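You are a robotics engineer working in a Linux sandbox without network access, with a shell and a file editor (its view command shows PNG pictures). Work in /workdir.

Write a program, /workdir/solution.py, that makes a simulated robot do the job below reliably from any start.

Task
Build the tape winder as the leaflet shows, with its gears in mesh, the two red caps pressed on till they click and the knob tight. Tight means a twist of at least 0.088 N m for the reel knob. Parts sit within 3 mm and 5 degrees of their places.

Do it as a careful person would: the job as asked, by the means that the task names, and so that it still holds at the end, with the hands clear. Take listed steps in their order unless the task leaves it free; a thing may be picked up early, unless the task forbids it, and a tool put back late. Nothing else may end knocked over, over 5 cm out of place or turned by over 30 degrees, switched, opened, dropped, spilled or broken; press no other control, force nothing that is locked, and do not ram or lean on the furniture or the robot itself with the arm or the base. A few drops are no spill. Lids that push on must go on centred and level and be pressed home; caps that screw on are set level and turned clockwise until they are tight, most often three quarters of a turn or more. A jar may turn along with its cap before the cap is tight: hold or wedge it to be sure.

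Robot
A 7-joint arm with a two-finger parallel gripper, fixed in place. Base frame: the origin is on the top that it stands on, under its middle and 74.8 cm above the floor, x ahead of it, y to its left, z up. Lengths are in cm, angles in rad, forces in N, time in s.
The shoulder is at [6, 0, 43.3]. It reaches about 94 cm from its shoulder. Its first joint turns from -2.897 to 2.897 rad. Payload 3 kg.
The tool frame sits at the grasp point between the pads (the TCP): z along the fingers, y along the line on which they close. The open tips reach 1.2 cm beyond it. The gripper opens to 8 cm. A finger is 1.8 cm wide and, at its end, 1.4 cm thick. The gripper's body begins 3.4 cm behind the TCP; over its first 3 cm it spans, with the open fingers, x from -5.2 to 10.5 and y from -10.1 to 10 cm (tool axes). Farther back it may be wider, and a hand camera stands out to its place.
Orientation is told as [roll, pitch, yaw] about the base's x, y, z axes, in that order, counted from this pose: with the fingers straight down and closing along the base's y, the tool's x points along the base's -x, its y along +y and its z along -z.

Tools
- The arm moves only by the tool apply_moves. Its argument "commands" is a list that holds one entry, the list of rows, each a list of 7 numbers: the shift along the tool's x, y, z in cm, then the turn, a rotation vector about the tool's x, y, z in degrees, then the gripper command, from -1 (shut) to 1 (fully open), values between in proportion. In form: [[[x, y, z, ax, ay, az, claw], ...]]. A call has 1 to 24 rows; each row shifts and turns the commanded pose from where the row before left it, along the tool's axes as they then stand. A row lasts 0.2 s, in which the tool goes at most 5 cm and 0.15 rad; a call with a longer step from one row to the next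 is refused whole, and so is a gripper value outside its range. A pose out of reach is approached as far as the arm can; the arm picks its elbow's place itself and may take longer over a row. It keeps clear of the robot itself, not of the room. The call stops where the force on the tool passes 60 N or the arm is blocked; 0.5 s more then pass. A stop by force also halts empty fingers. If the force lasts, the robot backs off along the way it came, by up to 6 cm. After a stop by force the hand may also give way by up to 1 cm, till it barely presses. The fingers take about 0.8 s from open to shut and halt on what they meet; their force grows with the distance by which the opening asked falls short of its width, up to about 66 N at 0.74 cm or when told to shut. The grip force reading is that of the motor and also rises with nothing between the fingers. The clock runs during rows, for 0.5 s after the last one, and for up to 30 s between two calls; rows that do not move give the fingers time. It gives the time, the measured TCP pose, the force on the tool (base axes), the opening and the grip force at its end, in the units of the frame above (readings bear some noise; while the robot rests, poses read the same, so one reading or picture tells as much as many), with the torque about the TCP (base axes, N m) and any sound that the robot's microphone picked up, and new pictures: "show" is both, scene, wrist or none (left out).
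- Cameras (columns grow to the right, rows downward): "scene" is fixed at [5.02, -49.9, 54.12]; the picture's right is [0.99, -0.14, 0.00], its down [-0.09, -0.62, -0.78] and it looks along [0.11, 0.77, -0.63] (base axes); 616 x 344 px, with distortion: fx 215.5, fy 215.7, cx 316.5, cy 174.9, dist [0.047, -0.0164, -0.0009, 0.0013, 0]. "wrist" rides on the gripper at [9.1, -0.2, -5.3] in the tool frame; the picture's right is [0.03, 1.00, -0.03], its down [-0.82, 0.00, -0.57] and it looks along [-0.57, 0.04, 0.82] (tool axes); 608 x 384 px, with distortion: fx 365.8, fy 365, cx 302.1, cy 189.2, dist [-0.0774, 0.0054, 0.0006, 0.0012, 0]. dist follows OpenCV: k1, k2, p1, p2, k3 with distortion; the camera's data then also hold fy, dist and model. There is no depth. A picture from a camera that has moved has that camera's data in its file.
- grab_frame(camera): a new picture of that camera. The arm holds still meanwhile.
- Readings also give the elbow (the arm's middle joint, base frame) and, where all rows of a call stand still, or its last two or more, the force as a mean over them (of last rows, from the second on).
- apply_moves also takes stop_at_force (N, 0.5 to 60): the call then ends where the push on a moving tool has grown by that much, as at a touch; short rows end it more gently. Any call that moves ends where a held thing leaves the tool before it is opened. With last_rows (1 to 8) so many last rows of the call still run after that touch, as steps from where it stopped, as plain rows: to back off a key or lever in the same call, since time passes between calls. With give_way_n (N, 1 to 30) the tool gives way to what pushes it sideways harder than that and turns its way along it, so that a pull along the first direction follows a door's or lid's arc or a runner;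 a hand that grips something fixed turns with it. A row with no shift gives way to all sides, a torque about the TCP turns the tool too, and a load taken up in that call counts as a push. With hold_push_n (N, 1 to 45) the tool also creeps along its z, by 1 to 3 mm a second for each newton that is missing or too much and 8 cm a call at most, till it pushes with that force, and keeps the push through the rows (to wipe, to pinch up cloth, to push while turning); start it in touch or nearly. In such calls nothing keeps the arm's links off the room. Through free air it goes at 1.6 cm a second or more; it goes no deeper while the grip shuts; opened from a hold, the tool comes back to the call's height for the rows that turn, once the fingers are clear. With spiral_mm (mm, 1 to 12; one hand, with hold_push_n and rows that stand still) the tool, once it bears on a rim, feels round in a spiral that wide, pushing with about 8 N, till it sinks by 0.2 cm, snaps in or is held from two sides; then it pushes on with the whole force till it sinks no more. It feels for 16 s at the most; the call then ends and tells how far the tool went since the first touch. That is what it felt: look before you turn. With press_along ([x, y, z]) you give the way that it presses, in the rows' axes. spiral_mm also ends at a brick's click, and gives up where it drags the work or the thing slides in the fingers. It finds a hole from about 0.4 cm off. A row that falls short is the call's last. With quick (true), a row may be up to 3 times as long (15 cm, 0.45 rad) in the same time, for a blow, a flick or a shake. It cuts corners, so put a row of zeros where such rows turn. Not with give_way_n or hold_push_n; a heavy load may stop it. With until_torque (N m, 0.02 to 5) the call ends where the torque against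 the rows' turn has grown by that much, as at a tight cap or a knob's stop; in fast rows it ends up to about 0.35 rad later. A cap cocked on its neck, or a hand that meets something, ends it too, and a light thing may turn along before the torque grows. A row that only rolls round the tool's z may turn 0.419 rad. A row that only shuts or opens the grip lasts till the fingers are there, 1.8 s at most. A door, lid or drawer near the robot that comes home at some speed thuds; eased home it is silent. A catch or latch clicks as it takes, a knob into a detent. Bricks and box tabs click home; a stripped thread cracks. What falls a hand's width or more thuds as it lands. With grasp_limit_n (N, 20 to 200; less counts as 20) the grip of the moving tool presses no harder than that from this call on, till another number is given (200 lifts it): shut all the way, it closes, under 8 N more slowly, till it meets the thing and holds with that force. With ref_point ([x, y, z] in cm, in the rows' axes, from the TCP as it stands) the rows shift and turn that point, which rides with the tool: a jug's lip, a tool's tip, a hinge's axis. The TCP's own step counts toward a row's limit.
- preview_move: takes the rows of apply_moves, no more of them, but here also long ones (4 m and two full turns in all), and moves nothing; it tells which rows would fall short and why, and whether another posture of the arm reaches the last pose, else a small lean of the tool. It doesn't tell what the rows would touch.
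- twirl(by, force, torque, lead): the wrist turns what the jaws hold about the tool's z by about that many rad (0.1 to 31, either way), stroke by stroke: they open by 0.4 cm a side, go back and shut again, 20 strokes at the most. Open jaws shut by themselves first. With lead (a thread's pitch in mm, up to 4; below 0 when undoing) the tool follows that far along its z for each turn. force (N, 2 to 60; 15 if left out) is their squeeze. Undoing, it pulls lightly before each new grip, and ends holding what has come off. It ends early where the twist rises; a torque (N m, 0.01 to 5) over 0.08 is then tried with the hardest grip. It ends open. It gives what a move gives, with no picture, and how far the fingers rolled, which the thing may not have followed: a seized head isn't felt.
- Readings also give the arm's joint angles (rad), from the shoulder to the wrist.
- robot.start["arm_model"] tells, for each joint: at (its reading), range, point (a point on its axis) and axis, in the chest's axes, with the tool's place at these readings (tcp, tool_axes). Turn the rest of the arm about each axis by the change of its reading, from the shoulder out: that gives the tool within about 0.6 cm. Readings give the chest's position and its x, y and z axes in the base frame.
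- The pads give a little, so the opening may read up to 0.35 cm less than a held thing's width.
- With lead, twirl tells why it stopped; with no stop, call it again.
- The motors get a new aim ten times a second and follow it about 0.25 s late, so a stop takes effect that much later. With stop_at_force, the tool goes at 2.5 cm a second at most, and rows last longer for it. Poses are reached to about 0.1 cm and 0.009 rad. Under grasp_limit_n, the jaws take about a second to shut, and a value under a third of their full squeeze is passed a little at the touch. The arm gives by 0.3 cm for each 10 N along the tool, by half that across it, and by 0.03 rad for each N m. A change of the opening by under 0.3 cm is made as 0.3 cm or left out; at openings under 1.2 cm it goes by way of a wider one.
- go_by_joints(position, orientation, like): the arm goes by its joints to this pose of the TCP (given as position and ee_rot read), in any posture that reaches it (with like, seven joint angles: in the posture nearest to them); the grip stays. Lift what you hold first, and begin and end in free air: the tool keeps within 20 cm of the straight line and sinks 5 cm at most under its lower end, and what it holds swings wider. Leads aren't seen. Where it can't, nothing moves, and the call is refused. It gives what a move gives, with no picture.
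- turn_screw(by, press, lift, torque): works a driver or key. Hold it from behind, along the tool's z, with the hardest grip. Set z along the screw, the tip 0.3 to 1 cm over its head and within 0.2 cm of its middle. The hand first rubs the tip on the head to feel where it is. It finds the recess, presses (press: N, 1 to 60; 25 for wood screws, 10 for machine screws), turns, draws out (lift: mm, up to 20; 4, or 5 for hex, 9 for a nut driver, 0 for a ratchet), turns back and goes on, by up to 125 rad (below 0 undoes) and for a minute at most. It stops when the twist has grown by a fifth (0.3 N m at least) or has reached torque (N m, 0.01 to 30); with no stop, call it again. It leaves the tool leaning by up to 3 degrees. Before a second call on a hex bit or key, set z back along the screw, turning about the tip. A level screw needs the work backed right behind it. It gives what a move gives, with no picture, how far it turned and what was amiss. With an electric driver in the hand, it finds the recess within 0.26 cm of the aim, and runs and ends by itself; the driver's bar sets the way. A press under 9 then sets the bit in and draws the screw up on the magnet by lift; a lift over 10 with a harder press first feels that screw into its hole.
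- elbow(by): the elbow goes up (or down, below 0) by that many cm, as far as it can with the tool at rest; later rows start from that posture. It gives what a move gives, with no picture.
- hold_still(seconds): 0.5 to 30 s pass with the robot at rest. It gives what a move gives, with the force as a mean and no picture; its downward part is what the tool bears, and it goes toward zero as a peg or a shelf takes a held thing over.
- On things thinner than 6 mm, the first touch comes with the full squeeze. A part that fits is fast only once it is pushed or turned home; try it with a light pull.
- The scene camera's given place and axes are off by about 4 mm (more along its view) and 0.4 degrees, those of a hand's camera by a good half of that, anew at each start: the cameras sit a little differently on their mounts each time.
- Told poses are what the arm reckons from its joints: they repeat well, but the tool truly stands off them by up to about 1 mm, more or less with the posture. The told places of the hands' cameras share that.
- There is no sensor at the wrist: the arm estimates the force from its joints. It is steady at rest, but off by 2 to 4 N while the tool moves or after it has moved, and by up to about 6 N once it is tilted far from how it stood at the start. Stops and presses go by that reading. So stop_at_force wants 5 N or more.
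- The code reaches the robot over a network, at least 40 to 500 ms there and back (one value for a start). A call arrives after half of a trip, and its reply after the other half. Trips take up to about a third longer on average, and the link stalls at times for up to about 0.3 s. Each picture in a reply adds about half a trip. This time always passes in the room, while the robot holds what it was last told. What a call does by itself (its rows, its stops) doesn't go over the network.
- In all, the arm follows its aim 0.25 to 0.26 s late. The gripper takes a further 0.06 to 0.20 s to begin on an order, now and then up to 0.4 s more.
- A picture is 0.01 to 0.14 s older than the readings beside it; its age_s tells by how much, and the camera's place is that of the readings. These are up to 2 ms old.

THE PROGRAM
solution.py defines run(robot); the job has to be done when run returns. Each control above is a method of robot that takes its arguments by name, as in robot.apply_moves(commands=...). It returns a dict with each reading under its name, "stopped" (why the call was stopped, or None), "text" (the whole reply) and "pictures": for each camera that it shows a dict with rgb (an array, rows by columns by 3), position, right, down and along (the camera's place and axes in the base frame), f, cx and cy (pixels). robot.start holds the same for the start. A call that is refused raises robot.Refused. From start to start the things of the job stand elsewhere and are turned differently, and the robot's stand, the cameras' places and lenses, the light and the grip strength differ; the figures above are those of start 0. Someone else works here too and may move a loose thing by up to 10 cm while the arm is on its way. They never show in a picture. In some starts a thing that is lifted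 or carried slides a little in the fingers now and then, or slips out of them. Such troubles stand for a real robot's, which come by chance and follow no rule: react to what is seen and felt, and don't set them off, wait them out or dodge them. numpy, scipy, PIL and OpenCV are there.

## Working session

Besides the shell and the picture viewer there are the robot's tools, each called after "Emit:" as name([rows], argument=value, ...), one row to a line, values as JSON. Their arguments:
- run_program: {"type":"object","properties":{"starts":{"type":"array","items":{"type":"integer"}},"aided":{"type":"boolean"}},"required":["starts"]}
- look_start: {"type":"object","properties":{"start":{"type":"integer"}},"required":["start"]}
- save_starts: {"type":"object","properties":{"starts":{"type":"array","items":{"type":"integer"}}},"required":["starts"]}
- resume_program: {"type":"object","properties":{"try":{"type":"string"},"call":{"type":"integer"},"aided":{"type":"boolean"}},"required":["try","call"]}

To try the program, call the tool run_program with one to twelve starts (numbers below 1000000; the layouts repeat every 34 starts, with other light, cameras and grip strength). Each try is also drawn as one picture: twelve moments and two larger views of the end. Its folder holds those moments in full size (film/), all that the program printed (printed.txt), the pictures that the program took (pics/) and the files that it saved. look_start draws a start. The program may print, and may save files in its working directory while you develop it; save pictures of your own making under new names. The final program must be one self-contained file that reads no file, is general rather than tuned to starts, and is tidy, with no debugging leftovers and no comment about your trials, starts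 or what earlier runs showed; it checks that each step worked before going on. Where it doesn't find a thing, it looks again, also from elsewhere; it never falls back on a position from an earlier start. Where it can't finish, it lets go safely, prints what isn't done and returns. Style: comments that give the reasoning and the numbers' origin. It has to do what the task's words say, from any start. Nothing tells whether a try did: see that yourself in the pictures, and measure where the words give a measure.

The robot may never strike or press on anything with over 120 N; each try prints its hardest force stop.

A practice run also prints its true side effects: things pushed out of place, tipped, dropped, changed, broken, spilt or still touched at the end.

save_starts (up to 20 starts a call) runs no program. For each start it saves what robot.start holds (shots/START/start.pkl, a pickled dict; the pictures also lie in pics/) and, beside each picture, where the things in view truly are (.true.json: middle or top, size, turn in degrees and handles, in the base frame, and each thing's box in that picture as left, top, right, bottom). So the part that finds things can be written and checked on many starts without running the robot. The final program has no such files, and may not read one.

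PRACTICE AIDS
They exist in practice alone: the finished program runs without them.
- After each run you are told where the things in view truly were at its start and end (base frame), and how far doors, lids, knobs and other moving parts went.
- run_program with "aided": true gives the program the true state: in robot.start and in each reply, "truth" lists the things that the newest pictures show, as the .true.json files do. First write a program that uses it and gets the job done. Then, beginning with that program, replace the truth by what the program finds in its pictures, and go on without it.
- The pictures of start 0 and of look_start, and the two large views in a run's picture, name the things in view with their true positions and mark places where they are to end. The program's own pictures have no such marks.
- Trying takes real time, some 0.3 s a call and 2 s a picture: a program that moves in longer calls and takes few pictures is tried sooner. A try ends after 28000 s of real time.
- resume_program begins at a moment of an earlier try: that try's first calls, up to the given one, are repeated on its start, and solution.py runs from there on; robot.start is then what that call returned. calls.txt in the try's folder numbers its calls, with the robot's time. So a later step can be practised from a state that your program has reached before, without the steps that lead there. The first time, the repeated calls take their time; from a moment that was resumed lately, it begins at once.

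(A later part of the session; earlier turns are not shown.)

```bash
cd /workdir && cat src/a_*.py src/b_*.py
```

```text
"""Builds the tape winder as its leaflet shows.

The hand camera is calibrated on the winder's base. Every part is then found by its colour,
measured by fitting its drawing to the edges in the pictures, taken, measured again between the
fingers and lowered on to its spindle under a force stop. Units are cm, rad and N.
"""
import itertools
from dataclasses import dataclass, replace

import cv2
import numpy as np
from scipy.spatial.transform import Rotation

# ---------------------------------------------------------------------------------------------
# Poses and pictures
# ---------------------------------------------------------------------------------------------

X, Y, Z = np.eye(3)
FINGERS_DOWN = np.diag([-1.0, 1.0, -1.0])   # the tool's axes at roll = pitch = yaw = 0


def turn(vector):
    return Rotation.from_rotvec(vector).as_matrix()


def turn_vector(matrix):
    return Rotation.from_matrix(matrix).as_rotvec()


def tool_axes(roll, pitch, yaw):
    return Rotation.from_euler("xyz", [roll, pitch, yaw]).as_matrix() @ FINGERS_DOWN


def norm(v):
    return np.linalg.norm(v, axis=-1)


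def unit(v):
    return v / np.maximum(norm(v), 1e-12)[..., None]


def wrap(angle, period=2 * np.pi):
    return (angle + period / 2) % period - period / 2


class Pose:
    """A frame: its axes are the columns of R, its origin is p."""

    def __init__(self, R=np.eye(3), p=(0, 0, 0)):
        self.R, self.p = np.array(R, float), np.array(p, float)

    def __matmul__(self, other):
        return Pose(self.R @ other.R, self.R @ other.p + self.p)

    def inv(self):
        return Pose(self.R.T, -self.R.T @ self.p)

    def out(self, points):
        return np.asarray(points, float) @ self.R.T + self.p

    def into(self, points):
        return (np.asarray(points, float) - self.p) @ self.R

    def shifted(self, by):
        return Pose(self.R, self.p + by)

    def toward(self, other, share):
        swing = turn(share * turn_vector(other.R @ self.R.T))
        return Pose(swing @ self.R, self.p + share * (other.p - self.p))

    def angle_to(self, other):
        return norm(turn_vector(other.R @ self.R.T))

    @property
    def yaw(self):
        return np.arctan2(self.R[1, 0], self.R[0, 0])

    @property
    def tilt(self):
        return np.arccos(np.clip(self.R[2, 2], -1, 1))


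class View:
    """A picture with its camera. `mount` is the camera's true pose in its told one; all views of
    the hand camera share that object, so that a calibration also corrects the earlier ones."""

    def __init__(self, picture, mount=Pose(), tool=None, opening=8.0):
        self.rgb = np.ascontiguousarray(picture["rgb"])
        self.image = cv2.GaussianBlur(self.rgb.astype(np.float32), (0, 0), 0.6)
        axes = np.column_stack([picture["right"], picture["down"], picture["along"]])
        self.told = Pose(turn(turn_vector(axes)), picture["position"])
        self.focal = np.array([picture["f"], picture.get("fy", picture["f"])])
        self.middle = np.array([picture["cx"], picture["cy"]])
        self.dist = np.array(picture.get("dist", np.zeros(5)), float)
        self.mount, self.tool, self.opening = mount, tool, opening
        self.held = None        # the thing between the fingers, which hides what is behind it
        self.likenesses = {}

    @property
    def camera(self):
        return self.told @ self.mount

    def project(self, points):
        q = self.camera.into(points)
        depth = np.maximum(q[..., 2], 1e-2)
        x, y = q[..., 0] / depth, q[..., 1] / depth
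        k1, k2, p1, p2, k3 = self.dist
        x, y = np.clip(x, -4, 4), np.clip(y, -4, 4)
        rr = np.minimum(x * x + y * y, 4.0)     # the lens model folds back outside the picture
        gain = 1 + rr * (k1 + rr * (k2 + rr * k3))
        bent = [x * gain + 2 * p1 * x * y + p2 * (rr + 2 * x * x),
                y * gain + 2 * p2 * x * y + p1 * (rr + 2 * y * y)]
        return np.stack(bent, -1) * self.focal + self.middle

    def on_level(self, pixel, height):
        """The point at that height which the pixel shows."""
        lens = np.array([[self.focal[0], 0, self.middle[0]],
                         [0, self.focal[1], self.middle[1]], [0, 0, 1]])
        flat = cv2.undistortPoints(np.array([[pixel]], float), lens, self.dist)[0, 0]
        ray = self.camera.R @ [*flat, 1.0]
        return self.camera.p + ray * (height - self.camera.p[2]) / min(ray[2], -1e-3)

    def framed(self, pixels, border=3):
        return np.all((pixels > border) & (pixels < np.array(self.rgb.shape[1::-1]) - 1 - border), -1)


def sample(image, pixels, method=cv2.INTER_LINEAR):
    """The image's values at a table of pixel places."""
    pixels = pixels.astype(np.float32)
    return cv2.remap(image, pixels[..., 0], pixels[..., 1], method, borderMode=cv2.BORDER_REPLICATE)


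# ---------------------------------------------------------------------------------------------
# Drawings: every thing is a stack of upright cylinders and prisms
# ---------------------------------------------------------------------------------------------

SPACING = 0.12      # between the points of an edge: about 3 pixels at working distance


def line(a, b, spacing=SPACING):
    """Points along an edge. Each row holds the point and the edge's direction."""
    a, b = np.array(a, float), np.array(b, float)
    n = max(1, round(norm(b - a) / spacing))
    return np.c_[a + np.outer((np.arange(n) + 0.5) / n, b - a), np.tile(unit(b - a), (n, 1))]


def loop(corners, z, spacing=SPACING):
    return np.vstack([line([*a, z], [*b, z], spacing) for a, b in zip(corners, np.roll(corners, -1, 0))])


def ring(radius, z, at=(0, 0)):
    a = np.linspace(0, 2 * np.pi, int(2 * np.pi * radius / SPACING) + 1, endpoint=False)
    c, s = np.cos(a), np.sin(a)
    return np.c_[at[0] + radius * c, at[1] + radius * s, 0 * a + z, -s, c, 0 * a]


def oblong(x0, x1, half_width):
    return np.array([[x0, -half_width], [x1, -half_width], [x1, half_width], [x0, half_width]])


def square(side):
    return oblong(-side / 2, side / 2, side / 2)


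def cogs(count, *widths):
    """Outline with so many cogs, one of them on the x axis. Their width is given at some radii."""
    flank = [(r, np.arcsin(width / 2 / r)) for r, width in widths]
    cog = [(r, -a) for r, a in flank] + flank[::-1]
    return np.array([[r * np.cos(a + at), r * np.sin(a + at)]
                     for at in np.arange(count) * 2 * np.pi / count for r, a in cog])


def teeth(count):
    pitch = 0.125 * count       # the gears' module is 2.5 mm
    return cogs(count, (pitch - 0.315, 0.42), (pitch, 0.34), (pitch + 0.247, 0.125))


class Cylinder:
    SKIN = 0.012    # taken off in sight tests, so that a solid doesn't hide its own visible edges

    def __init__(self, radius, z0, z1, at=(0, 0)):
        self.radius, self.z0, self.z1, self.at = radius, z0, z1, np.array(at, float)
        self.rims = np.vstack([ring(radius, z0, at), ring(radius, z1, at)])

    def edges(self, eye):
        away = eye[:2] - self.at
        if norm(away) < 1.05 * self.radius:
            return self.rims
        grazing = np.arctan2(away[1], away[0]) + np.array([-1, 1]) * np.arccos(self.radius / norm(away))
        sides = self.at + self.radius * np.c_[np.cos(grazing), np.sin(grazing)]
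        return np.vstack([self.rims] + [line([*q, self.z0], [*q, self.z1]) for q in sides])

    def span(self, points, eye):
        """From which share to which the lines from the points to the eye run in the cylinder."""
        start, way = points[:, :2] - self.at, eye - points
        aa = np.maximum((way[:, :2] ** 2).sum(1), 1e-12)
        nearest = -(start * way[:, :2]).sum(1) / aa
        half = np.sqrt(np.maximum(nearest ** 2 - ((start ** 2).sum(1) - (self.radius - self.SKIN) ** 2) / aa, 0))
        rise = np.where(abs(way[:, 2]) < 1e-9, 1e-9, way[:, 2])
        faces = (np.array([[self.z0 + self.SKIN], [self.z1 - self.SKIN]]) - points[:, 2]) / rise
        return (np.maximum(np.maximum(nearest - half, faces.min(0)), 0),
                np.minimum(np.minimum(nearest + half, faces.max(0)), 1))

    def hides(self, points, eye):
        enter, leave = self.span(points, eye)
        return leave > enter


class Prism(Cylinder):
    """Its outline has one radius in each direction from its middle."""

    def __init__(self, corners, z0, z1, spacing=SPACING):
        at = corners.mean(0)
        super().__init__(norm(corners - at).max(), z0, z1, at)
        self.corners = corners
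        self.rims = np.vstack([loop(corners, z0, spacing), loop(corners, z1, spacing)])
        self.uprights = np.array([line([*q, z0], [*q, z1], 1.5 * spacing) for q in corners])
        sides = unit(np.roll(corners, -1, 0) - corners)
        self.after = np.c_[sides[:, 1], -sides[:, 0]]       # outward normals beside each corner
        self.before = np.roll(self.after, 1, 0)
        outline = loop(corners, 0, 0.02)[:, :2] - at
        bearings = np.arctan2(outline[:, 1], outline[:, 0])
        self.bearings, self.radii = np.sort(bearings), norm(outline)[np.argsort(bearings)]

    def edges(self, eye):
        away = eye[:2] - self.corners
        sharp = (self.before * self.after).sum(1) < 0.3
        grazed = (self.before * away).sum(1) * (self.after * away).sum(1) < 0
        return np.vstack([self.rims, self.uprights[sharp | grazed].reshape(-1, 6)])

    def hides(self, points, eye):
        enter, leave = self.span(points, eye)
        hidden = leave > enter
        shares = np.linspace(enter[hidden], leave[hidden], 14, axis=1)[..., None]
        q = (points[hidden, None] + shares * (eye - points[hidden, None]))[..., :2] - self.at
        limit = np.interp(np.arctan2(q[..., 1], q[..., 0]), self.bearings, self.radii)
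        hidden[hidden] = (norm(q) < limit - self.SKIN).any(1)
        return hidden


class Shape:
    """Solids, and marks on their faces such as the mouths of holes."""

    def __init__(self, solids, marks=()):
        self.solids, self.marks = solids, list(marks)
        self.height = max(s.z1 for s in solids)
        walls = np.vstack([np.c_[s.rims[:, :2], np.full(len(s.rims), z)] for s in solids
                           for z in np.linspace(s.z0, s.z1, int((s.z1 - s.z0) / 0.5) + 2)])
        self.cloud = walls[np.unique(np.round(walls / 0.3), axis=0, return_index=True)[1]]
        self.middle = (self.cloud.max(0) + self.cloud.min(0)) / 2
        self.radius = norm((self.cloud - self.middle)[:, :2]).max()


@dataclass(eq=False)
class Thing:
    """A drawing at a place and a size."""
    shape: Shape
    pose: Pose
    scale: float

    def at(self, pose):
        return Thing(self.shape, pose, self.scale)

    def around(self, middle, R):
        """The thing with its middle there and these axes."""
        return self.at(Pose(R, middle - R @ self.shape.middle * self.scale))

    def flipped(self):
        return self.around(self.middle, self.pose.R @ turn(np.pi * X))

    def place(self, points):
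        return self.pose.out(np.asarray(points) * self.scale)

    def local(self, points):
        return self.pose.into(points) / self.scale

    @property
    def cloud(self):
        return self.place(self.shape.cloud)

    @property
    def middle(self):
        return self.place(self.shape.middle)

    def hides(self, points, eye):
        points, eye = self.local(points), self.local(eye)
        return np.any([s.hides(points, eye) for s in self.shape.solids], 0)

    def seen_edges(self, view, others=()):
        """Points and directions of the edges that the view should show."""
        eye = view.camera.p
        edges = np.vstack([s.edges(self.local(eye)) for s in self.shape.solids] + self.shape.marks)
        points, directions = self.place(edges[:, :3]), edges[:, 3:] @ self.pose.R.T
        seen = view.framed(view.project(points)) & ~behind_fingers(view, points)
        for thing in filter(None, (self, view.held, *others)):
            seen[seen] = ~thing.hides(points[seen], eye)
        return points[seen], directions[seen]

    def silhouette(self, view):
        mask = np.zeros(view.rgb.shape[:2], np.uint8)
        for solid in self.shape.solids:
            pixels = np.round(view.project(self.place(solid.rims[:, :3]))).astype(np.int32)
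            cv2.fillConvexPoly(mask, cv2.convexHull(pixels), 1)
        return mask > 0


TIP = 1.2           # the fingertips reach so far beyond the TCP


def finger_boxes(opening):
    """Low and high corners, in the tool's frame, of boxes round the fingers. These are 1.8 by
    1.4 cm at their ends and thicken toward the hand."""
    boxes = []
    for z0, z1, half, thick in ((0.2, TIP, 0.9, 1.6), (-1.0, 0.2, 0.95, 2.1), (-3.4, -1.0, 1.05, 2.7)):
        inner, outer = opening / 2, opening / 2 + thick
        boxes += [[[-half, inner, z0], [half, outer, z1]], [[-half, -outer, z0], [half, -inner, z1]]]
    return np.array(boxes)


def lines_cross(points, eye, boxes):
    """Which of the lines from the points to the eye run through one of the boxes."""
    way = (eye - points)[:, None, None]
    shares = (boxes - points[:, None, None]) / np.where(abs(way) < 1e-9, 1e-9, way)
    return (np.maximum(shares.min(2).max(-1), 0) < np.minimum(shares.max(2).min(-1), 1)).any(1)


def behind_fingers(view, points):
    # The millimetre of margin keeps the fingers' own outline from being taken for a part's.
    boxes = finger_boxes(view.opening) + [[-0.1], [0.1]]
    return lines_cross(view.tool.into(points), view.tool.into(view.camera.p), boxes)


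# ---------------------------------------------------------------------------------------------
# The kit. Measured from close pictures and given for a base plate 20 cm long; all of it scales
# with the plate. The base's x runs from the crank to the roller, its y toward the leaflet.
# ---------------------------------------------------------------------------------------------

CRANK_PIN, IDLER_PIN, REEL_PIN, ROLLER_PIN = (-6.192, 0), (-2.13, 0), (0.93, 0), (7.609, -1.602)
PIN_TOPS = {CRANK_PIN: 5.75, IDLER_PIN: 3.35, REEL_PIN: 7.8, ROLLER_PIN: 6.55}
PLATE_TOP = 1.4
BOARD_MIDDLE, BOARD_THICKNESS = np.array([0, -4.8, 0]), 0.82


def spindle(at, shoulder, tip_radius):
    return [Cylinder(0.776, 1.54, 1.57, at), Cylinder(0.394, 1.57, shoulder, at),
            Cylinder(tip_radius, shoulder + 0.1, PIN_TOPS[at] - 0.08, at)]


def bored(solids, *radii):
    return Shape(solids, [ring(r, z) for r in radii for z in (0, solids[-1].z1)])


def gear(count, height):
    return bored([Prism(teeth(count), 0, 0.985), Cylinder(1.045, 0.985, 2.39),
                  Prism(square(1.385), 2.39, height)], 0.43)


BASE = Shape([Prism(oblong(-9.969, 9.969, 4.418), 0.35, 1.325, 0.3),
              *spindle(CRANK_PIN, 5.0, 0.277), *spindle(IDLER_PIN, 2.59, 0.277), *spindle(REEL_PIN, 7.02, 0.25),
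              Cylinder(0.693, 1.42, 3.77, ROLLER_PIN), Cylinder(0.394, 3.77, 6.48, ROLLER_PIN)])


@dataclass
class Grip:
    """Where the pads can bear on a part."""
    width: float
    tips: float         # height of the fingertips over its foot: 2 mm clear of what is under them
    flats: tuple = ()   # bearings in degrees along which the pads may close; any if there are none
    at: tuple = (0, 0)


@dataclass(eq=False)
class Kind:
    name: str
    colour: str
    shape: Shape
    grips: list         # it is mounted by the first; the others serve to move it or to stand it up
    period: float = 0   # degrees of spin after which it is the same again; 0 if it is round
    two_faced: bool = False     # it may go on either way up

    @property
    def spins(self):
        """The spins that have to be tried when it is sought, 2.5 mm apart at its rim."""
        return np.arange(0, np.radians(self.period) or 1e-3, 0.25 / self.shape.radius)


QUARTERS = (0, 90, 180, 270)
GAPS = tuple(range(15, 360, 30))    # across two gaps of a small gear, each pad bears on two teeth
LARGE_GEAR = Kind("large gear", "white", gear(20, 3.39),
                  [Grip(1.4, 2.55, QUARTERS), Grip(2.1, 1.2), Grip(5.45, 0.18)], 90)
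REEL_GEAR = Kind("reel gear", "blue", gear(12, 3.99),
                 [Grip(1.4, 2.6, QUARTERS), Grip(2.1, 1.2), Grip(3.4, 0.18, GAPS)], 90)
IDLER = Kind("idler gear", "yellow", bored([Prism(teeth(12), 0, 0.985)], 0.43),
             [Grip(3.4, 0.18, GAPS)], 30, two_faced=True)
CAP = Kind("red cap", "red", Shape([Cylinder(0.746, 0, 1.04)], [ring(0.3, 0)]), [Grip(1.5, 0.18)])
CRANK = Kind("crank", "black",
             Shape([Cylinder(1.342, 0, 0.98), Prism(oblong(-3.66, -1.1, 0.63), 0, 0.75),
                    Cylinder(0.69, 1.05, 3.42, (-3.0, 0))], [loop(square(1.48), z) for z in (0, 0.98)]),
             [Grip(2.7, 0.18, (90, 270)), Grip(1.4, 1.6, at=(-3.0, 0))], 360)
ROLLER = Kind("guide roller", "brass",
              bored([Cylinder(1.085, 0, 0.27), Cylinder(0.79, 0.27, 1.92), Cylinder(1.085, 1.92, 2.19)], 0.43),
              [Grip(2.2, 0.18)], two_faced=True)
LOWER_FLANGE = Kind("lower flange", "orange",
                    Shape([Cylinder(2.785, 0, 0.28), Cylinder(1.186, 0.28, 1.685)],
                          [loop(square(1.485), z) for z in (0, 1.685)]),
                    [Grip(2.4, 0.45), Grip(5.6, -0.3)], 90)
COIL = Kind("tape coil", "black", bored([Cylinder(2.39, 0, 1.335)], 1.25, 1.39),
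            [Grip(4.8, 0.22)], two_faced=True)
UPPER_FLANGE = Kind("upper flange", "teal",
                    bored([Cylinder(2.785, 0, 0.28), Cylinder(0.975, 0.28, 1.28)], 0.425),
                    [Grip(2.0, 0.45), Grip(5.6, -0.3)])
KNOB = Kind("reel knob", "black",       # its ribs show only in the outline of its foot
            Shape([Prism(cogs(18, (1.31, 0.28), (1.4, 0.19)), 0, 0.001), Cylinder(1.33, 0.001, 1.28)], [ring(0.3, 0)]),
            [Grip(2.75, 0.2)], 20)
KINDS = (LARGE_GEAR, REEL_GEAR, IDLER, CAP, CRANK, ROLLER, LOWER_FLANGE, COIL, UPPER_FLANGE, KNOB)


@dataclass(eq=False)
class Step:
    kind: Kind
    pin: tuple
    seat: float         # height of the part's foot over the board once it is home


# The leaflet's pictures 2 to 10, in their order.
STEPS = (Step(LARGE_GEAR, CRANK_PIN, 1.6), Step(REEL_GEAR, REEL_PIN, 1.6),
         Step(IDLER, IDLER_PIN, 1.6), Step(CAP, IDLER_PIN, 2.65),
         Step(ROLLER, ROLLER_PIN, 3.8), Step(CRANK, CRANK_PIN, 4.0), Step(CAP, CRANK_PIN, 5.05),
         Step(LOWER_FLANGE, REEL_PIN, 4.0), Step(COIL, REEL_PIN, 4.3),
         Step(UPPER_FLANGE, REEL_PIN, 5.7), Step(KNOB, REEL_PIN, 7.1))
```

```bash
cd /workdir && cat src/c_*.py src/d_*.py src/e_*.py
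```

```text
# ---------------------------------------------------------------------------------------------
# Fitting drawings to pictures
# ---------------------------------------------------------------------------------------------

COARSE_TO_FINE = (7, 5, 3.5, 2.5, 1.5, 1.5)     # pixels within which edges are sought, round by round
FINE = (3, 2, 1.5, 1.5)
FAR_TO_FINE = (24, 20, 16, 13, 10, 8) + COARSE_TO_FINE
# Of a thing's edges 40 to 80% show in a picture; a drawing laid on something else gets up to 30%.
# Where a thing is known to be, a fair share is enough.
FAIR, CONVINCING, SURE = 0.25, 0.34, 0.48


def match_edges(view, points, directions, reach):
    """Seeks a colour step across each edge point. Gives how many pixels off it lies, how distinct
    it is (0 to 1), and how many pixels a shift of the point by a cm along each axis would make."""
    if not len(points):
        return np.zeros(0), np.zeros(0), np.zeros((0, 3))
    pixels = view.project(points)
    slopes = (view.project(points[:, None] + 0.01 * np.eye(3)) - pixels[:, None]) * 100
    along = unit(np.einsum("ni,nij->nj", directions, slopes))
    across = np.c_[-along[:, 1], along[:, 0]]
    offsets = np.arange(-reach - 1, reach + 1.01, 0.5)
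    track = pixels[:, None] + across[:, None] * offsets[:, None]
    left, right = (sample(view.image, track + side * along[:, None], cv2.INTER_CUBIC) for side in (-1, 1))
    profile = (left + right) / 2
    step = norm(profile[:, 2:] - profile[:, :-2])
    peaks = (step[:, 1:-1] >= step[:, :-2]) & (step[:, 1:-1] > step[:, 2:])
    # An edge that crosses the track aslant also differs from left to right, and isn't this one.
    aslant = norm(left - right)[:, 2:-2]
    distinct = peaks * step[:, 1:-1] ** 2 / (step[:, 1:-1] ** 2 + aslant ** 2 + 7.0 ** 2)
    best = (distinct * step[:, 1:-1] ** 0.25 * np.exp(-(offsets[2:-2] / reach) ** 2)).argmax(1)
    rows = np.arange(len(points))
    a, b, c = (step[rows, best + k] for k in range(3))
    miss = offsets[best + 2] + np.clip(0.25 * (a - c) / np.minimum(a - 2 * b + c, -1e-6), -0.25, 0.25)
    return miss, distinct[rows, best], np.einsum("nij,nj->ni", slopes, across)


def robust_step(slopes, misses, weights, reach, prior_slopes, prior_misses):
    """Least squares in which edges far from the consensus count little. The prior's rows come in
    standard deviations; one edge point is worth about one pixel, as neighbours share their errors."""
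    step = np.zeros(slopes.shape[1])
    for width in (0.6, 0.4, 0.25, 0.25):
        w = weights / (1 + ((misses - slopes @ step) / (width * reach)) ** 2)
        step = np.linalg.solve(slopes.T @ (slopes * w[:, None]) + prior_slopes.T @ prior_slopes,
                               slopes.T @ (w * misses) + prior_slopes.T @ prior_misses)
    return step


def fit(thing, views, play, reaches=COARSE_TO_FINE, others=(), axes=np.eye(3)):
    """Moves a thing on to its edges in the views. `play` tells how far off it is expected to be:
    three shifts along `axes` and three turns about them."""
    first = thing.pose
    stiffness = np.kron(np.eye(2), axes.T) / np.array(play, float)[:, None]
    for reach in reaches:
        rows = []
        for view in views:
            points, directions = thing.seen_edges(view, others)
            miss, weight, slope = match_edges(view, points, directions, reach)
            rows.append(np.c_[slope, np.cross(points - thing.pose.p, slope), miss, weight])
        rows = np.vstack(rows)
        back = np.r_[first.p - thing.pose.p, turn_vector(first.R @ thing.pose.R.T)]
        step = robust_step(rows[:, :6], rows[:, 6], rows[:, 7], reach, stiffness, stiffness @ back)
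        thing = thing.at(Pose(turn(step[3:]) @ thing.pose.R, thing.pose.p + step[:3]))
    return thing


def matches(thing, view, others=()):
    """How well the view bears out each point of a thing's edges, from 0 to 1."""
    miss, weight, _ = match_edges(view, *thing.seen_edges(view, others), 2)
    return weight * np.exp(-(miss / 0.8) ** 2)


def support(thing, views, others=()):
    """Which share of a thing's edges the views bear out."""
    points = np.concatenate([matches(thing, view, others) for view in views])
    return points.sum() / max(len(points), 20)


def calibrate(base, views):
    """Fits the base's pose, the kit's scale and the camera's seat on its mount together. The views
    need different turns and leans of the hand, or the last can't be told from the first."""
    mount = views[0].mount
    # The mount is said to be off by some 2.5 mm and a quarter degree; the base lies level.
    stiffness = np.diag(1 / np.array([3, 3, 1, 0.003, 0.003, 0.2, 0.05] + [0.25] * 3 + [0.005] * 3))
    for reach in FAR_TO_FINE:
        rows = []
        for view in views:
            points, directions = base.seen_edges(view)
            miss, weight, slope = match_edges(view, points, directions, reach)
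            arm, camera = points - base.pose.p, view.camera
            rows.append(np.c_[slope, np.cross(arm, slope), (arm * slope).sum(1), -slope @ camera.R,
                              -np.cross(points - camera.p, slope) @ camera.R, miss, weight])
        rows = np.vstack(rows)
        back = np.r_[0, 0, 0, np.cross(base.pose.R[:, 2], Z), 0, -mount.p, -turn_vector(mount.R)]
        step = robust_step(rows[:, :13], rows[:, 13], rows[:, 14], reach, stiffness, stiffness @ back)
        base = Thing(BASE, Pose(turn(step[3:6]) @ base.pose.R, base.pose.p + step[:3]), base.scale * (1 + step[6]))
        moved = mount @ Pose(turn(step[10:]), step[7:10])
        mount.R, mount.p = moved.R, moved.p
    return base


# ---------------------------------------------------------------------------------------------
# Finding things
# ---------------------------------------------------------------------------------------------

def spot_base(view, about=0.0, board_share=0.6):
    """The base's rough pose, turned by less than a right angle from `about`. On a plan drawn from
    the picture it is a green oblong near the back edge of a larger blue one, the board."""
    cell = 0.5
    grid = np.arange(-100, 100, cell)
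    pixels = view.project(np.dstack([*np.meshgrid(grid, grid), np.full((len(grid),) * 2, 1.5)]))
    shown = view.framed(pixels)
    r, g, b = np.log(sample(view.image, pixels) + 10).transpose(2, 0, 1)
    green, blue = (tint - np.median(tint[shown]) for tint in (g - (r + b) / 2, b - r))
    layers = np.float32(np.dstack([green.clip(-0.03, 0.15), blue.clip(-0.05, 0.2), shown]) * shown[..., None])
    u, v = np.meshgrid(np.arange(0, 110, cell), np.arange(-45, 55, cell))
    best = (-1, None)
    for yaw in about + np.radians(np.arange(-90, 90, 3)):
        frame = Pose(turn(Z * yaw))
        plan = sample(layers, (frame.out(np.dstack([u, v, 0 * u]))[..., :2] - grid[0]) / cell)

        def mean(du, dv, length, width):
            sums = cv2.blur(plan, (int(length / cell) | 1, int(width / cell) | 1))
            sums = np.roll(sums, (-int(dv / cell), -int(du / cell)), (0, 1))
            return sums[..., :2] / np.maximum(sums[..., 2:], 0.5)

        plate = mean(0, 0, 19, 8.5) - (mean(0, 6.5, 19, 2) + mean(0, -6.5, 19, 2)
                                       + mean(12.5, 0, 2, 8) + mean(-12.5, 0, 2, 8)) / 4
        board = mean(0, -5, 62, 28) - (mean(0, 12, 58, 3) + mean(0, -21.5, 58, 3)
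                                       + mean(35, -5, 3, 26) + mean(-35, -5, 3, 26)) / 4
        score = (plate[..., 0] + board_share * board[..., 1]) * ((u > 35) & (u < 72) & (v > -22) & (v < 38))
        k = np.unravel_index(score.argmax(), score.shape)
        if score[k] > best[0]:
            best = (score[k], Pose(frame.R, frame.out([u[k], v[k], 0.3])))
    return best[1]


def plan(views, layers, points, hiders=()):
    """The mean of what the views show at a table of points; `layers` holds an image for each view."""
    total, count = 0, 1e-6
    for view, layer in zip(views, layers):
        pixels = view.project(points)
        shown = view.framed(pixels)
        shown[shown] = ~behind_fingers(view, points[shown])
        for thing in hiders:
            shown[shown] = ~thing.hides(points[shown], view.camera.p)
        total = total + np.atleast_3d(sample(layer, pixels)) * shown[..., None]
        count = count + shown[..., None]
    return np.float32(total / count), count[..., 0] > 0.5


def grid(xs, ys, z):
    return np.dstack([*np.meshgrid(xs, ys), np.full((len(ys), len(xs)), z)])


def measure_board(views, bench):
    """The board's low and high corner in the base's frame, and its colour. Its edges lie where its
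    blue gives way most sharply to the bench's warm grey."""
    images = [view.image for view in views]
    colours, shown = plan(views, images, bench.out(grid(np.arange(-28, 29), np.arange(-17, 8), 0)))
    board_colour, reaches = np.median(colours[shown], 0), []
    for side, expected, half in ((np.pi, 32, 12), (-np.pi / 2, 14.4, 28), (0, 32, 12), (np.pi / 2, 14.4, 28)):
        outward = expected + np.arange(-3.5, 3.5, 0.1)
        frame = bench @ Pose(turn(Z * side), BOARD_MIDDLE)
        colours, shown = plan(views, images, frame.out(grid(outward, np.arange(-half, half, 0.5), 0)))
        warmth = np.log(colours + 10) @ [1.3, 0, -1]
        steps = np.clip(warmth[:, 4:] - warmth[:, :-4], -0.2, 0.2) * shown[:, 4:] * shown[:, :-4]
        reaches.append(outward[2 + steps.sum(0).argmax()])
    return BOARD_MIDDLE + [[-reaches[0], -reaches[1], -BOARD_THICKNESS], [*reaches[2:], 0]], board_colour


def measure_leaflet(views, bench):
    """How clearly the sheet's lower edge shows, its middle in the bench's frame, and its length. It
    is a bright margin behind a line of shadow, 38 to 46 cm long."""
    cell = 0.2
    us, vs = np.arange(-50, 50, cell), np.arange(10.4, 40, cell)
    colours, shown = plan(views, [view.image for view in views], bench.out(grid(us, vs, -0.26)))
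    layers = np.float32(np.dstack([np.log(colours[..., 0] + 10), shown]))
    lines = []
    for yaw in np.radians(np.arange(-26, 26, 0.5)):
        points = Pose(turn(Z * yaw)).out(grid(np.arange(-45, 45), np.arange(2, 30, cell), -BOARD_THICKNESS))
        light, seen = sample(layers, (points[..., :2] - [us[0], vs[0]]) / cell).transpose(2, 0, 1)
        seen = seen[3:] * seen[:-3] > 0.99
        steps = np.clip(light[3:] - light[:-3], -0.3, 0.3) * seen
        # The printed lines farther up the sheet are steps too, but there is no bare bench before them.
        score = cv2.blur(steps - np.roll(cv2.blur(abs(steps), (1, 11)), 11, 0), (43, 1)).max(1)
        k = score.argmax()
        lines.append((score[k], yaw, points[k], (steps[k] - 0.15) * seen[k]))
    clarity, yaw, points, evidence = max(lines, key=lambda t: t[0])
    # Where an end is out of sight several stretches fit about equally well, and all of them count.
    sums = {(a, b): evidence[a:b + 1].sum() for a in range(52) for b in range(a + 38, min(a + 47, 90))}
    ends = np.array([stretch for stretch, total in sums.items() if total > max(sums.values()) - 0.2])
    left, right = points[ends.min()], points[ends.max()]
    return clarity, Pose(turn(Z * yaw), (left + right) / 2), norm(right - left) + 2


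# In degrees, with the board taken as grey. From light to light they stray by up to 12.
HUES = {"red": 5, "orange": 22, "brass": 36, "yellow": 42, "teal": 182, "blue": 221}


def likeness(view, colour, board_colour):
    """How much each pixel looks like that colour, from 0 to 1."""
    if colour not in view.likenesses:
        rgb = (view.image + 5) / (board_colour + 5)
        chroma = rgb @ np.exp(2j * np.pi / 3 * np.arange(3)) / rgb.max(-1)
        vivid = np.clip((abs(chroma) - 0.22) / 0.12, 0, 1)
        if colour in HUES:
            like = vivid * np.clip((24 - abs(wrap(np.angle(chroma, deg=True) - HUES[colour], 360))) / 8, 0, 1)
        else:
            # Black and white are judged against some 10 cm round about, which takes out the arm's shadow.
            grey = view.image.mean(-1)
            size = int(10 * view.focal[0] / max(view.camera.p[2], 10) / 4) | 1
            ground = cv2.resize(cv2.medianBlur(np.uint8(grey[::4, ::4]), size), grey.shape[::-1])
            contrast = np.log((grey + 10) / (ground + 10.0))
            like = (1 - vivid) * np.clip((contrast - 0.05 if colour == "white" else -contrast - 0.15) / 0.25, 0, 1)
        view.likenesses[colour] = np.float32(like)
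    return view.likenesses[colour]


def edge_bearings(image):
    """Each pixel's edge as a complex number: its size tells how distinct the edge is, and its angle
    is twice the bearing along it, so that it doesn't matter which side is the brighter."""
    slopes = (cv2.Sobel(image, -1, 1, 0) + 1j * cv2.Sobel(image, -1, 0, 1)) / 4
    return -(slopes ** 2).sum(-1) / ((abs(slopes) ** 2).sum(-1) + 12.0 ** 2)


def patch_weights(thing, view):
    """Weights that sum to 1 over a thing's silhouette, and to -1 over a band of 5 mm round it."""
    inside = thing.silhouette(view)
    size = int(view.focal[0] / norm(thing.middle - view.camera.p)) | 1
    band = (cv2.dilate(np.uint8(inside), np.ones((size, size))) > 0) & ~inside
    return np.float32(inside / max(inside.sum(), 1) - band / max(band.sum(), 1))


def slide(thing, views, features, shifts, others):
    """The thing at that one of the shifts where its edges and its patch of colour match the views
    best, and how well they do."""
    score = 0
    for view, feature in zip(views, features):
        points, directions = thing.seen_edges(view, others)
        if len(points) < 10:
            continue
        pixels = view.project(points)
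        bearings = (unit(view.project(points + 0.01 * directions) - pixels) @ [1, 1j]) ** 2 / len(points)
        template = np.zeros(feature.shape, np.float32)
        template[..., 2] = 0.5 * patch_weights(thing, view)
        columns, rows = np.round(pixels).astype(int).T
        np.add.at(template[..., :2], (rows, columns), np.c_[bearings.real, bearings.imag])
        moves = view.project(thing.middle + shifts) - view.project(thing.middle)
        pad = int(abs(moves).max()) + 2
        x, y, w, h = cv2.boundingRect(np.uint8(template[..., 2] != 0))
        window = cv2.getRectSubPix(feature, (w + 2 * pad, h + 2 * pad), (x + (w - 1) / 2, y + (h - 1) / 2))
        score = score + sample(cv2.matchTemplate(window, template[y:y + h, x:x + w], cv2.TM_CCORR),
                               (moves + pad)[None])[0]
    return np.max(score), thing.at(thing.pose.shifted(shifts[np.argmax(score)]))


# ---------------------------------------------------------------------------------------------
# The arm
# ---------------------------------------------------------------------------------------------

SHOULDER = np.array([6, 0, 43.3])
CREEP = 1.5         # cm a second where the hand may meet something: a hard knock is some 45 N for each


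class Trouble(Exception):
    """A step didn't work out; the text says how."""


class Linkage:
    """The arm's kinematics as the robot tells them, for many postures at once."""

    def __init__(self, start):
        model = start["arm_model"]
        chest = Pose(np.transpose(start["chest axes"]), start["chest position"])
        self.at, self.range = np.array(model["at"]), np.array(model["range"])
        self.points, self.axes = chest.out(model["point"]), unit(np.array(model["axis"]) @ chest.R.T)
        self.tool = Pose(tool_axes(*start["ee_rot"]), start["position"])

    def forward(self, joints):
        """Points on the joints' axes, these axes, and the tool's axes and place."""
        R, p = np.tile(np.eye(3), (len(joints), 1, 1)), np.zeros((len(joints), 3))
        points, axes = [], []
        for point, axis, angle in zip(self.points, self.axes, (joints - self.at).T):
            points.append(R @ point + p)
            axes.append(R @ axis)
            R = R @ turn(np.outer(angle, axis))
            p = points[-1] - R @ point
        return np.stack(points, 1), np.stack(axes, 1), R @ self.tool.R, R @ self.tool.p + p

    def postures(self, poses, swivel=0.0, near=None):
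        """Joint angles for the poses, and which poses they reach. The spare freedom is spent on
        staying `near` a posture, as the robot does in rows, or else on keeping the forearm untwisted
        and the third joint at `swivel` (above 0 the elbow leans to the right)."""
        goal_R, goal_p = np.array([q.R for q in poses]), np.array([q.p for q in poses])
        low, high = self.range[:, 0] + 0.04, self.range[:, 1] - 0.04
        low[3] = 0.5        # the elbow is straight at 0.47
        liked = np.array([0, 0.5, swivel, 2.2, 0, 0.4, 0]) if near is None else near
        low, high = np.minimum(low, liked), np.maximum(high, liked)     # the robot itself goes right to its limits
        liking = np.array([0, 0, 0.3, 0, 0.05, 0, 0]) * (near is None)
        joints = np.tile(liked, (len(poses), 1))
        if near is None:
            bearing = np.arctan2(goal_p[:, 1] - SHOULDER[1], goal_p[:, 0] - SHOULDER[0])
            yaw, roll = np.arctan2(-goal_R[:, 0, 1], goal_R[:, 1, 1]), self.range[6].mean()
            joints[:, 0], joints[:, 6] = bearing - swivel, roll + wrap(bearing - yaw - roll)
        for _ in range(45):
            points, axes, R, p = self.forward(joints)
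            # A radian weighs as much as 30 cm.
            error = np.c_[goal_p - p, 30 * turn_vector(goal_R @ R.transpose(0, 2, 1))]
            slopes = np.concatenate([np.cross(axes, p[:, None] - points), 30 * axes], 2)
            pull = (slopes @ error[..., None])[..., 0] + liking * (liked - joints)
            damping = np.ones_like(joints) * (0.3 + 4 * norm(error)[:, None]) + liking
            for _ in range(2):      # the second time with the joints held that press on their limits
                matrix = slopes @ slopes.transpose(0, 2, 1) + damping[..., None] * np.eye(7)
                step = np.linalg.solve(matrix, pull[..., None])[..., 0]
                damping = damping + 1e7 * ((joints <= low) & (step < 0) | (joints >= high) & (step > 0))
            joints = np.clip(joints + step / np.maximum(1, abs(step).max(1) / 0.4)[:, None], low, high)
        return joints, norm(error) < 0.06


class Arm:
    """Moves the tool and keeps the newest readings."""

    def __init__(self, robot):
        self.robot, self.linkage, self.mount = robot, Linkage(robot.start), Pose()
        self.claw, self.sounds = 1.0, ""
        self.note(robot.start)
        self.aim = self.pose        # the commanded pose, from which rows count
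        self.camera = self.pose.inv() @ View(robot.start["pictures"]["wrist"]).told

    def note(self, reply):
        self.pose = Pose(tool_axes(*reply["ee_rot"]), reply["position"])
        self.joints, self.opening = np.array(reply["joint angles"]), reply["gripper_width"]
        self.sounds += " " + str(reply.get("heard", ""))
        self.reply = reply

    @property
    def grips(self):
        """Whether the pads bear on something. Idle, the motor reads up to 0.2 N; the thinnest grip is 1.3 cm."""
        return self.reply["gripper_force"] > 0.7 and self.opening > 0.6

    def look(self):
        picture = self.robot.grab_frame(camera="wrist")["pictures"]["wrist"]
        return View(picture, self.mount, self.pose, self.opening)

    @property
    def false_alarm(self):
        """Whether the robot stopped for a lost part while the fingers are only set to a width. So
        lightly held, a part is taken for lost when it merely gives."""
        return "left the tool" in str(self.reply["stopped"]) and self.claw > -1

    def glide(self, goal, speed=12.0, **options):
        """Goes straight to the goal at about so many cm a second. Tells whether nothing stopped it."""
        count = int(max(norm(goal.p - self.aim.p) / (0.2 * speed), self.aim.angle_to(goal) / 0.12) + 0.999)
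        return (self.follow([self.aim.toward(goal, (k + 1) / count) for k in range(count)], **options)
                or self.false_alarm and self.glide(goal, speed, **options))

    def follow(self, poses, **options):
        """Goes through the poses, one a row. Tells whether nothing stopped it."""
        rows = []
        for pose in poses:
            step, self.aim = self.aim.inv() @ pose, pose
            rows.append(np.r_[step.p, np.degrees(turn_vector(step.R)), self.claw].tolist())
        for first in range(0, len(rows), 24):
            self.note(self.robot.apply_moves(commands=[rows[first:first + 24]], **options))
            if self.reply["stopped"] or "out of reach" in self.reply["text"]:
                self.aim = self.pose
                return False
        if "hold_push_n" in options:        # the push has moved the aim along the tool
            self.aim = self.aim @ Pose(p=Z * self.aim.into(self.pose.p)[2])
        return True

    def stir(self, radius, twist, push):
        """Circles out to the radius and back, twisting to and fro, while it pushes along the tool."""
        self.follow([self.aim @ Pose(turn(Z * twist * np.sin(2 * a)), turn(Z * 5 * a) @ X * radius * np.sin(a))
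                     for a in np.linspace(0, np.pi, 25)[1:]], hold_push_n=push)

    def ease(self, goal, speed, **options):
        """Glides to the goal and makes up for how far the arm now stands off its aim. That comes
        from friction, so it holds only while the arm goes on in the same direction."""
        return self.glide(goal @ self.pose.inv() @ self.aim, speed, **options)

    def roll(self, angle, stride=0.3, **options):
        """Turns about the tool's z by so much a row; above zero that is clockwise from above."""
        angles = np.linspace(0, angle, int(abs(angle) / stride) + 2)[1:]
        return self.follow([self.aim @ Pose(turn(Z * a)) for a in angles], **options)

    def swing(self, goal, joints):
        """Goes by the joints to the goal in the given posture. Tells whether nothing stopped it."""
        angles = Rotation.from_matrix(goal.R @ FINGERS_DOWN).as_euler("xyz")
        self.note(self.robot.go_by_joints(position=goal.p.tolist(), orientation=angles.tolist(), like=joints.tolist()))
        self.aim = self.pose if self.reply["stopped"] else goal
        return not self.reply["stopped"] or self.false_alarm and self.swing(goal, joints)

    def jaws(self, opening, **options):
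        self.claw = float(np.clip(opening / 4 - 1, -1, 1))
        self.note(self.robot.apply_moves(commands=[[[0, 0, 0, 0, 0, 0, self.claw]] * 2], **options))
```

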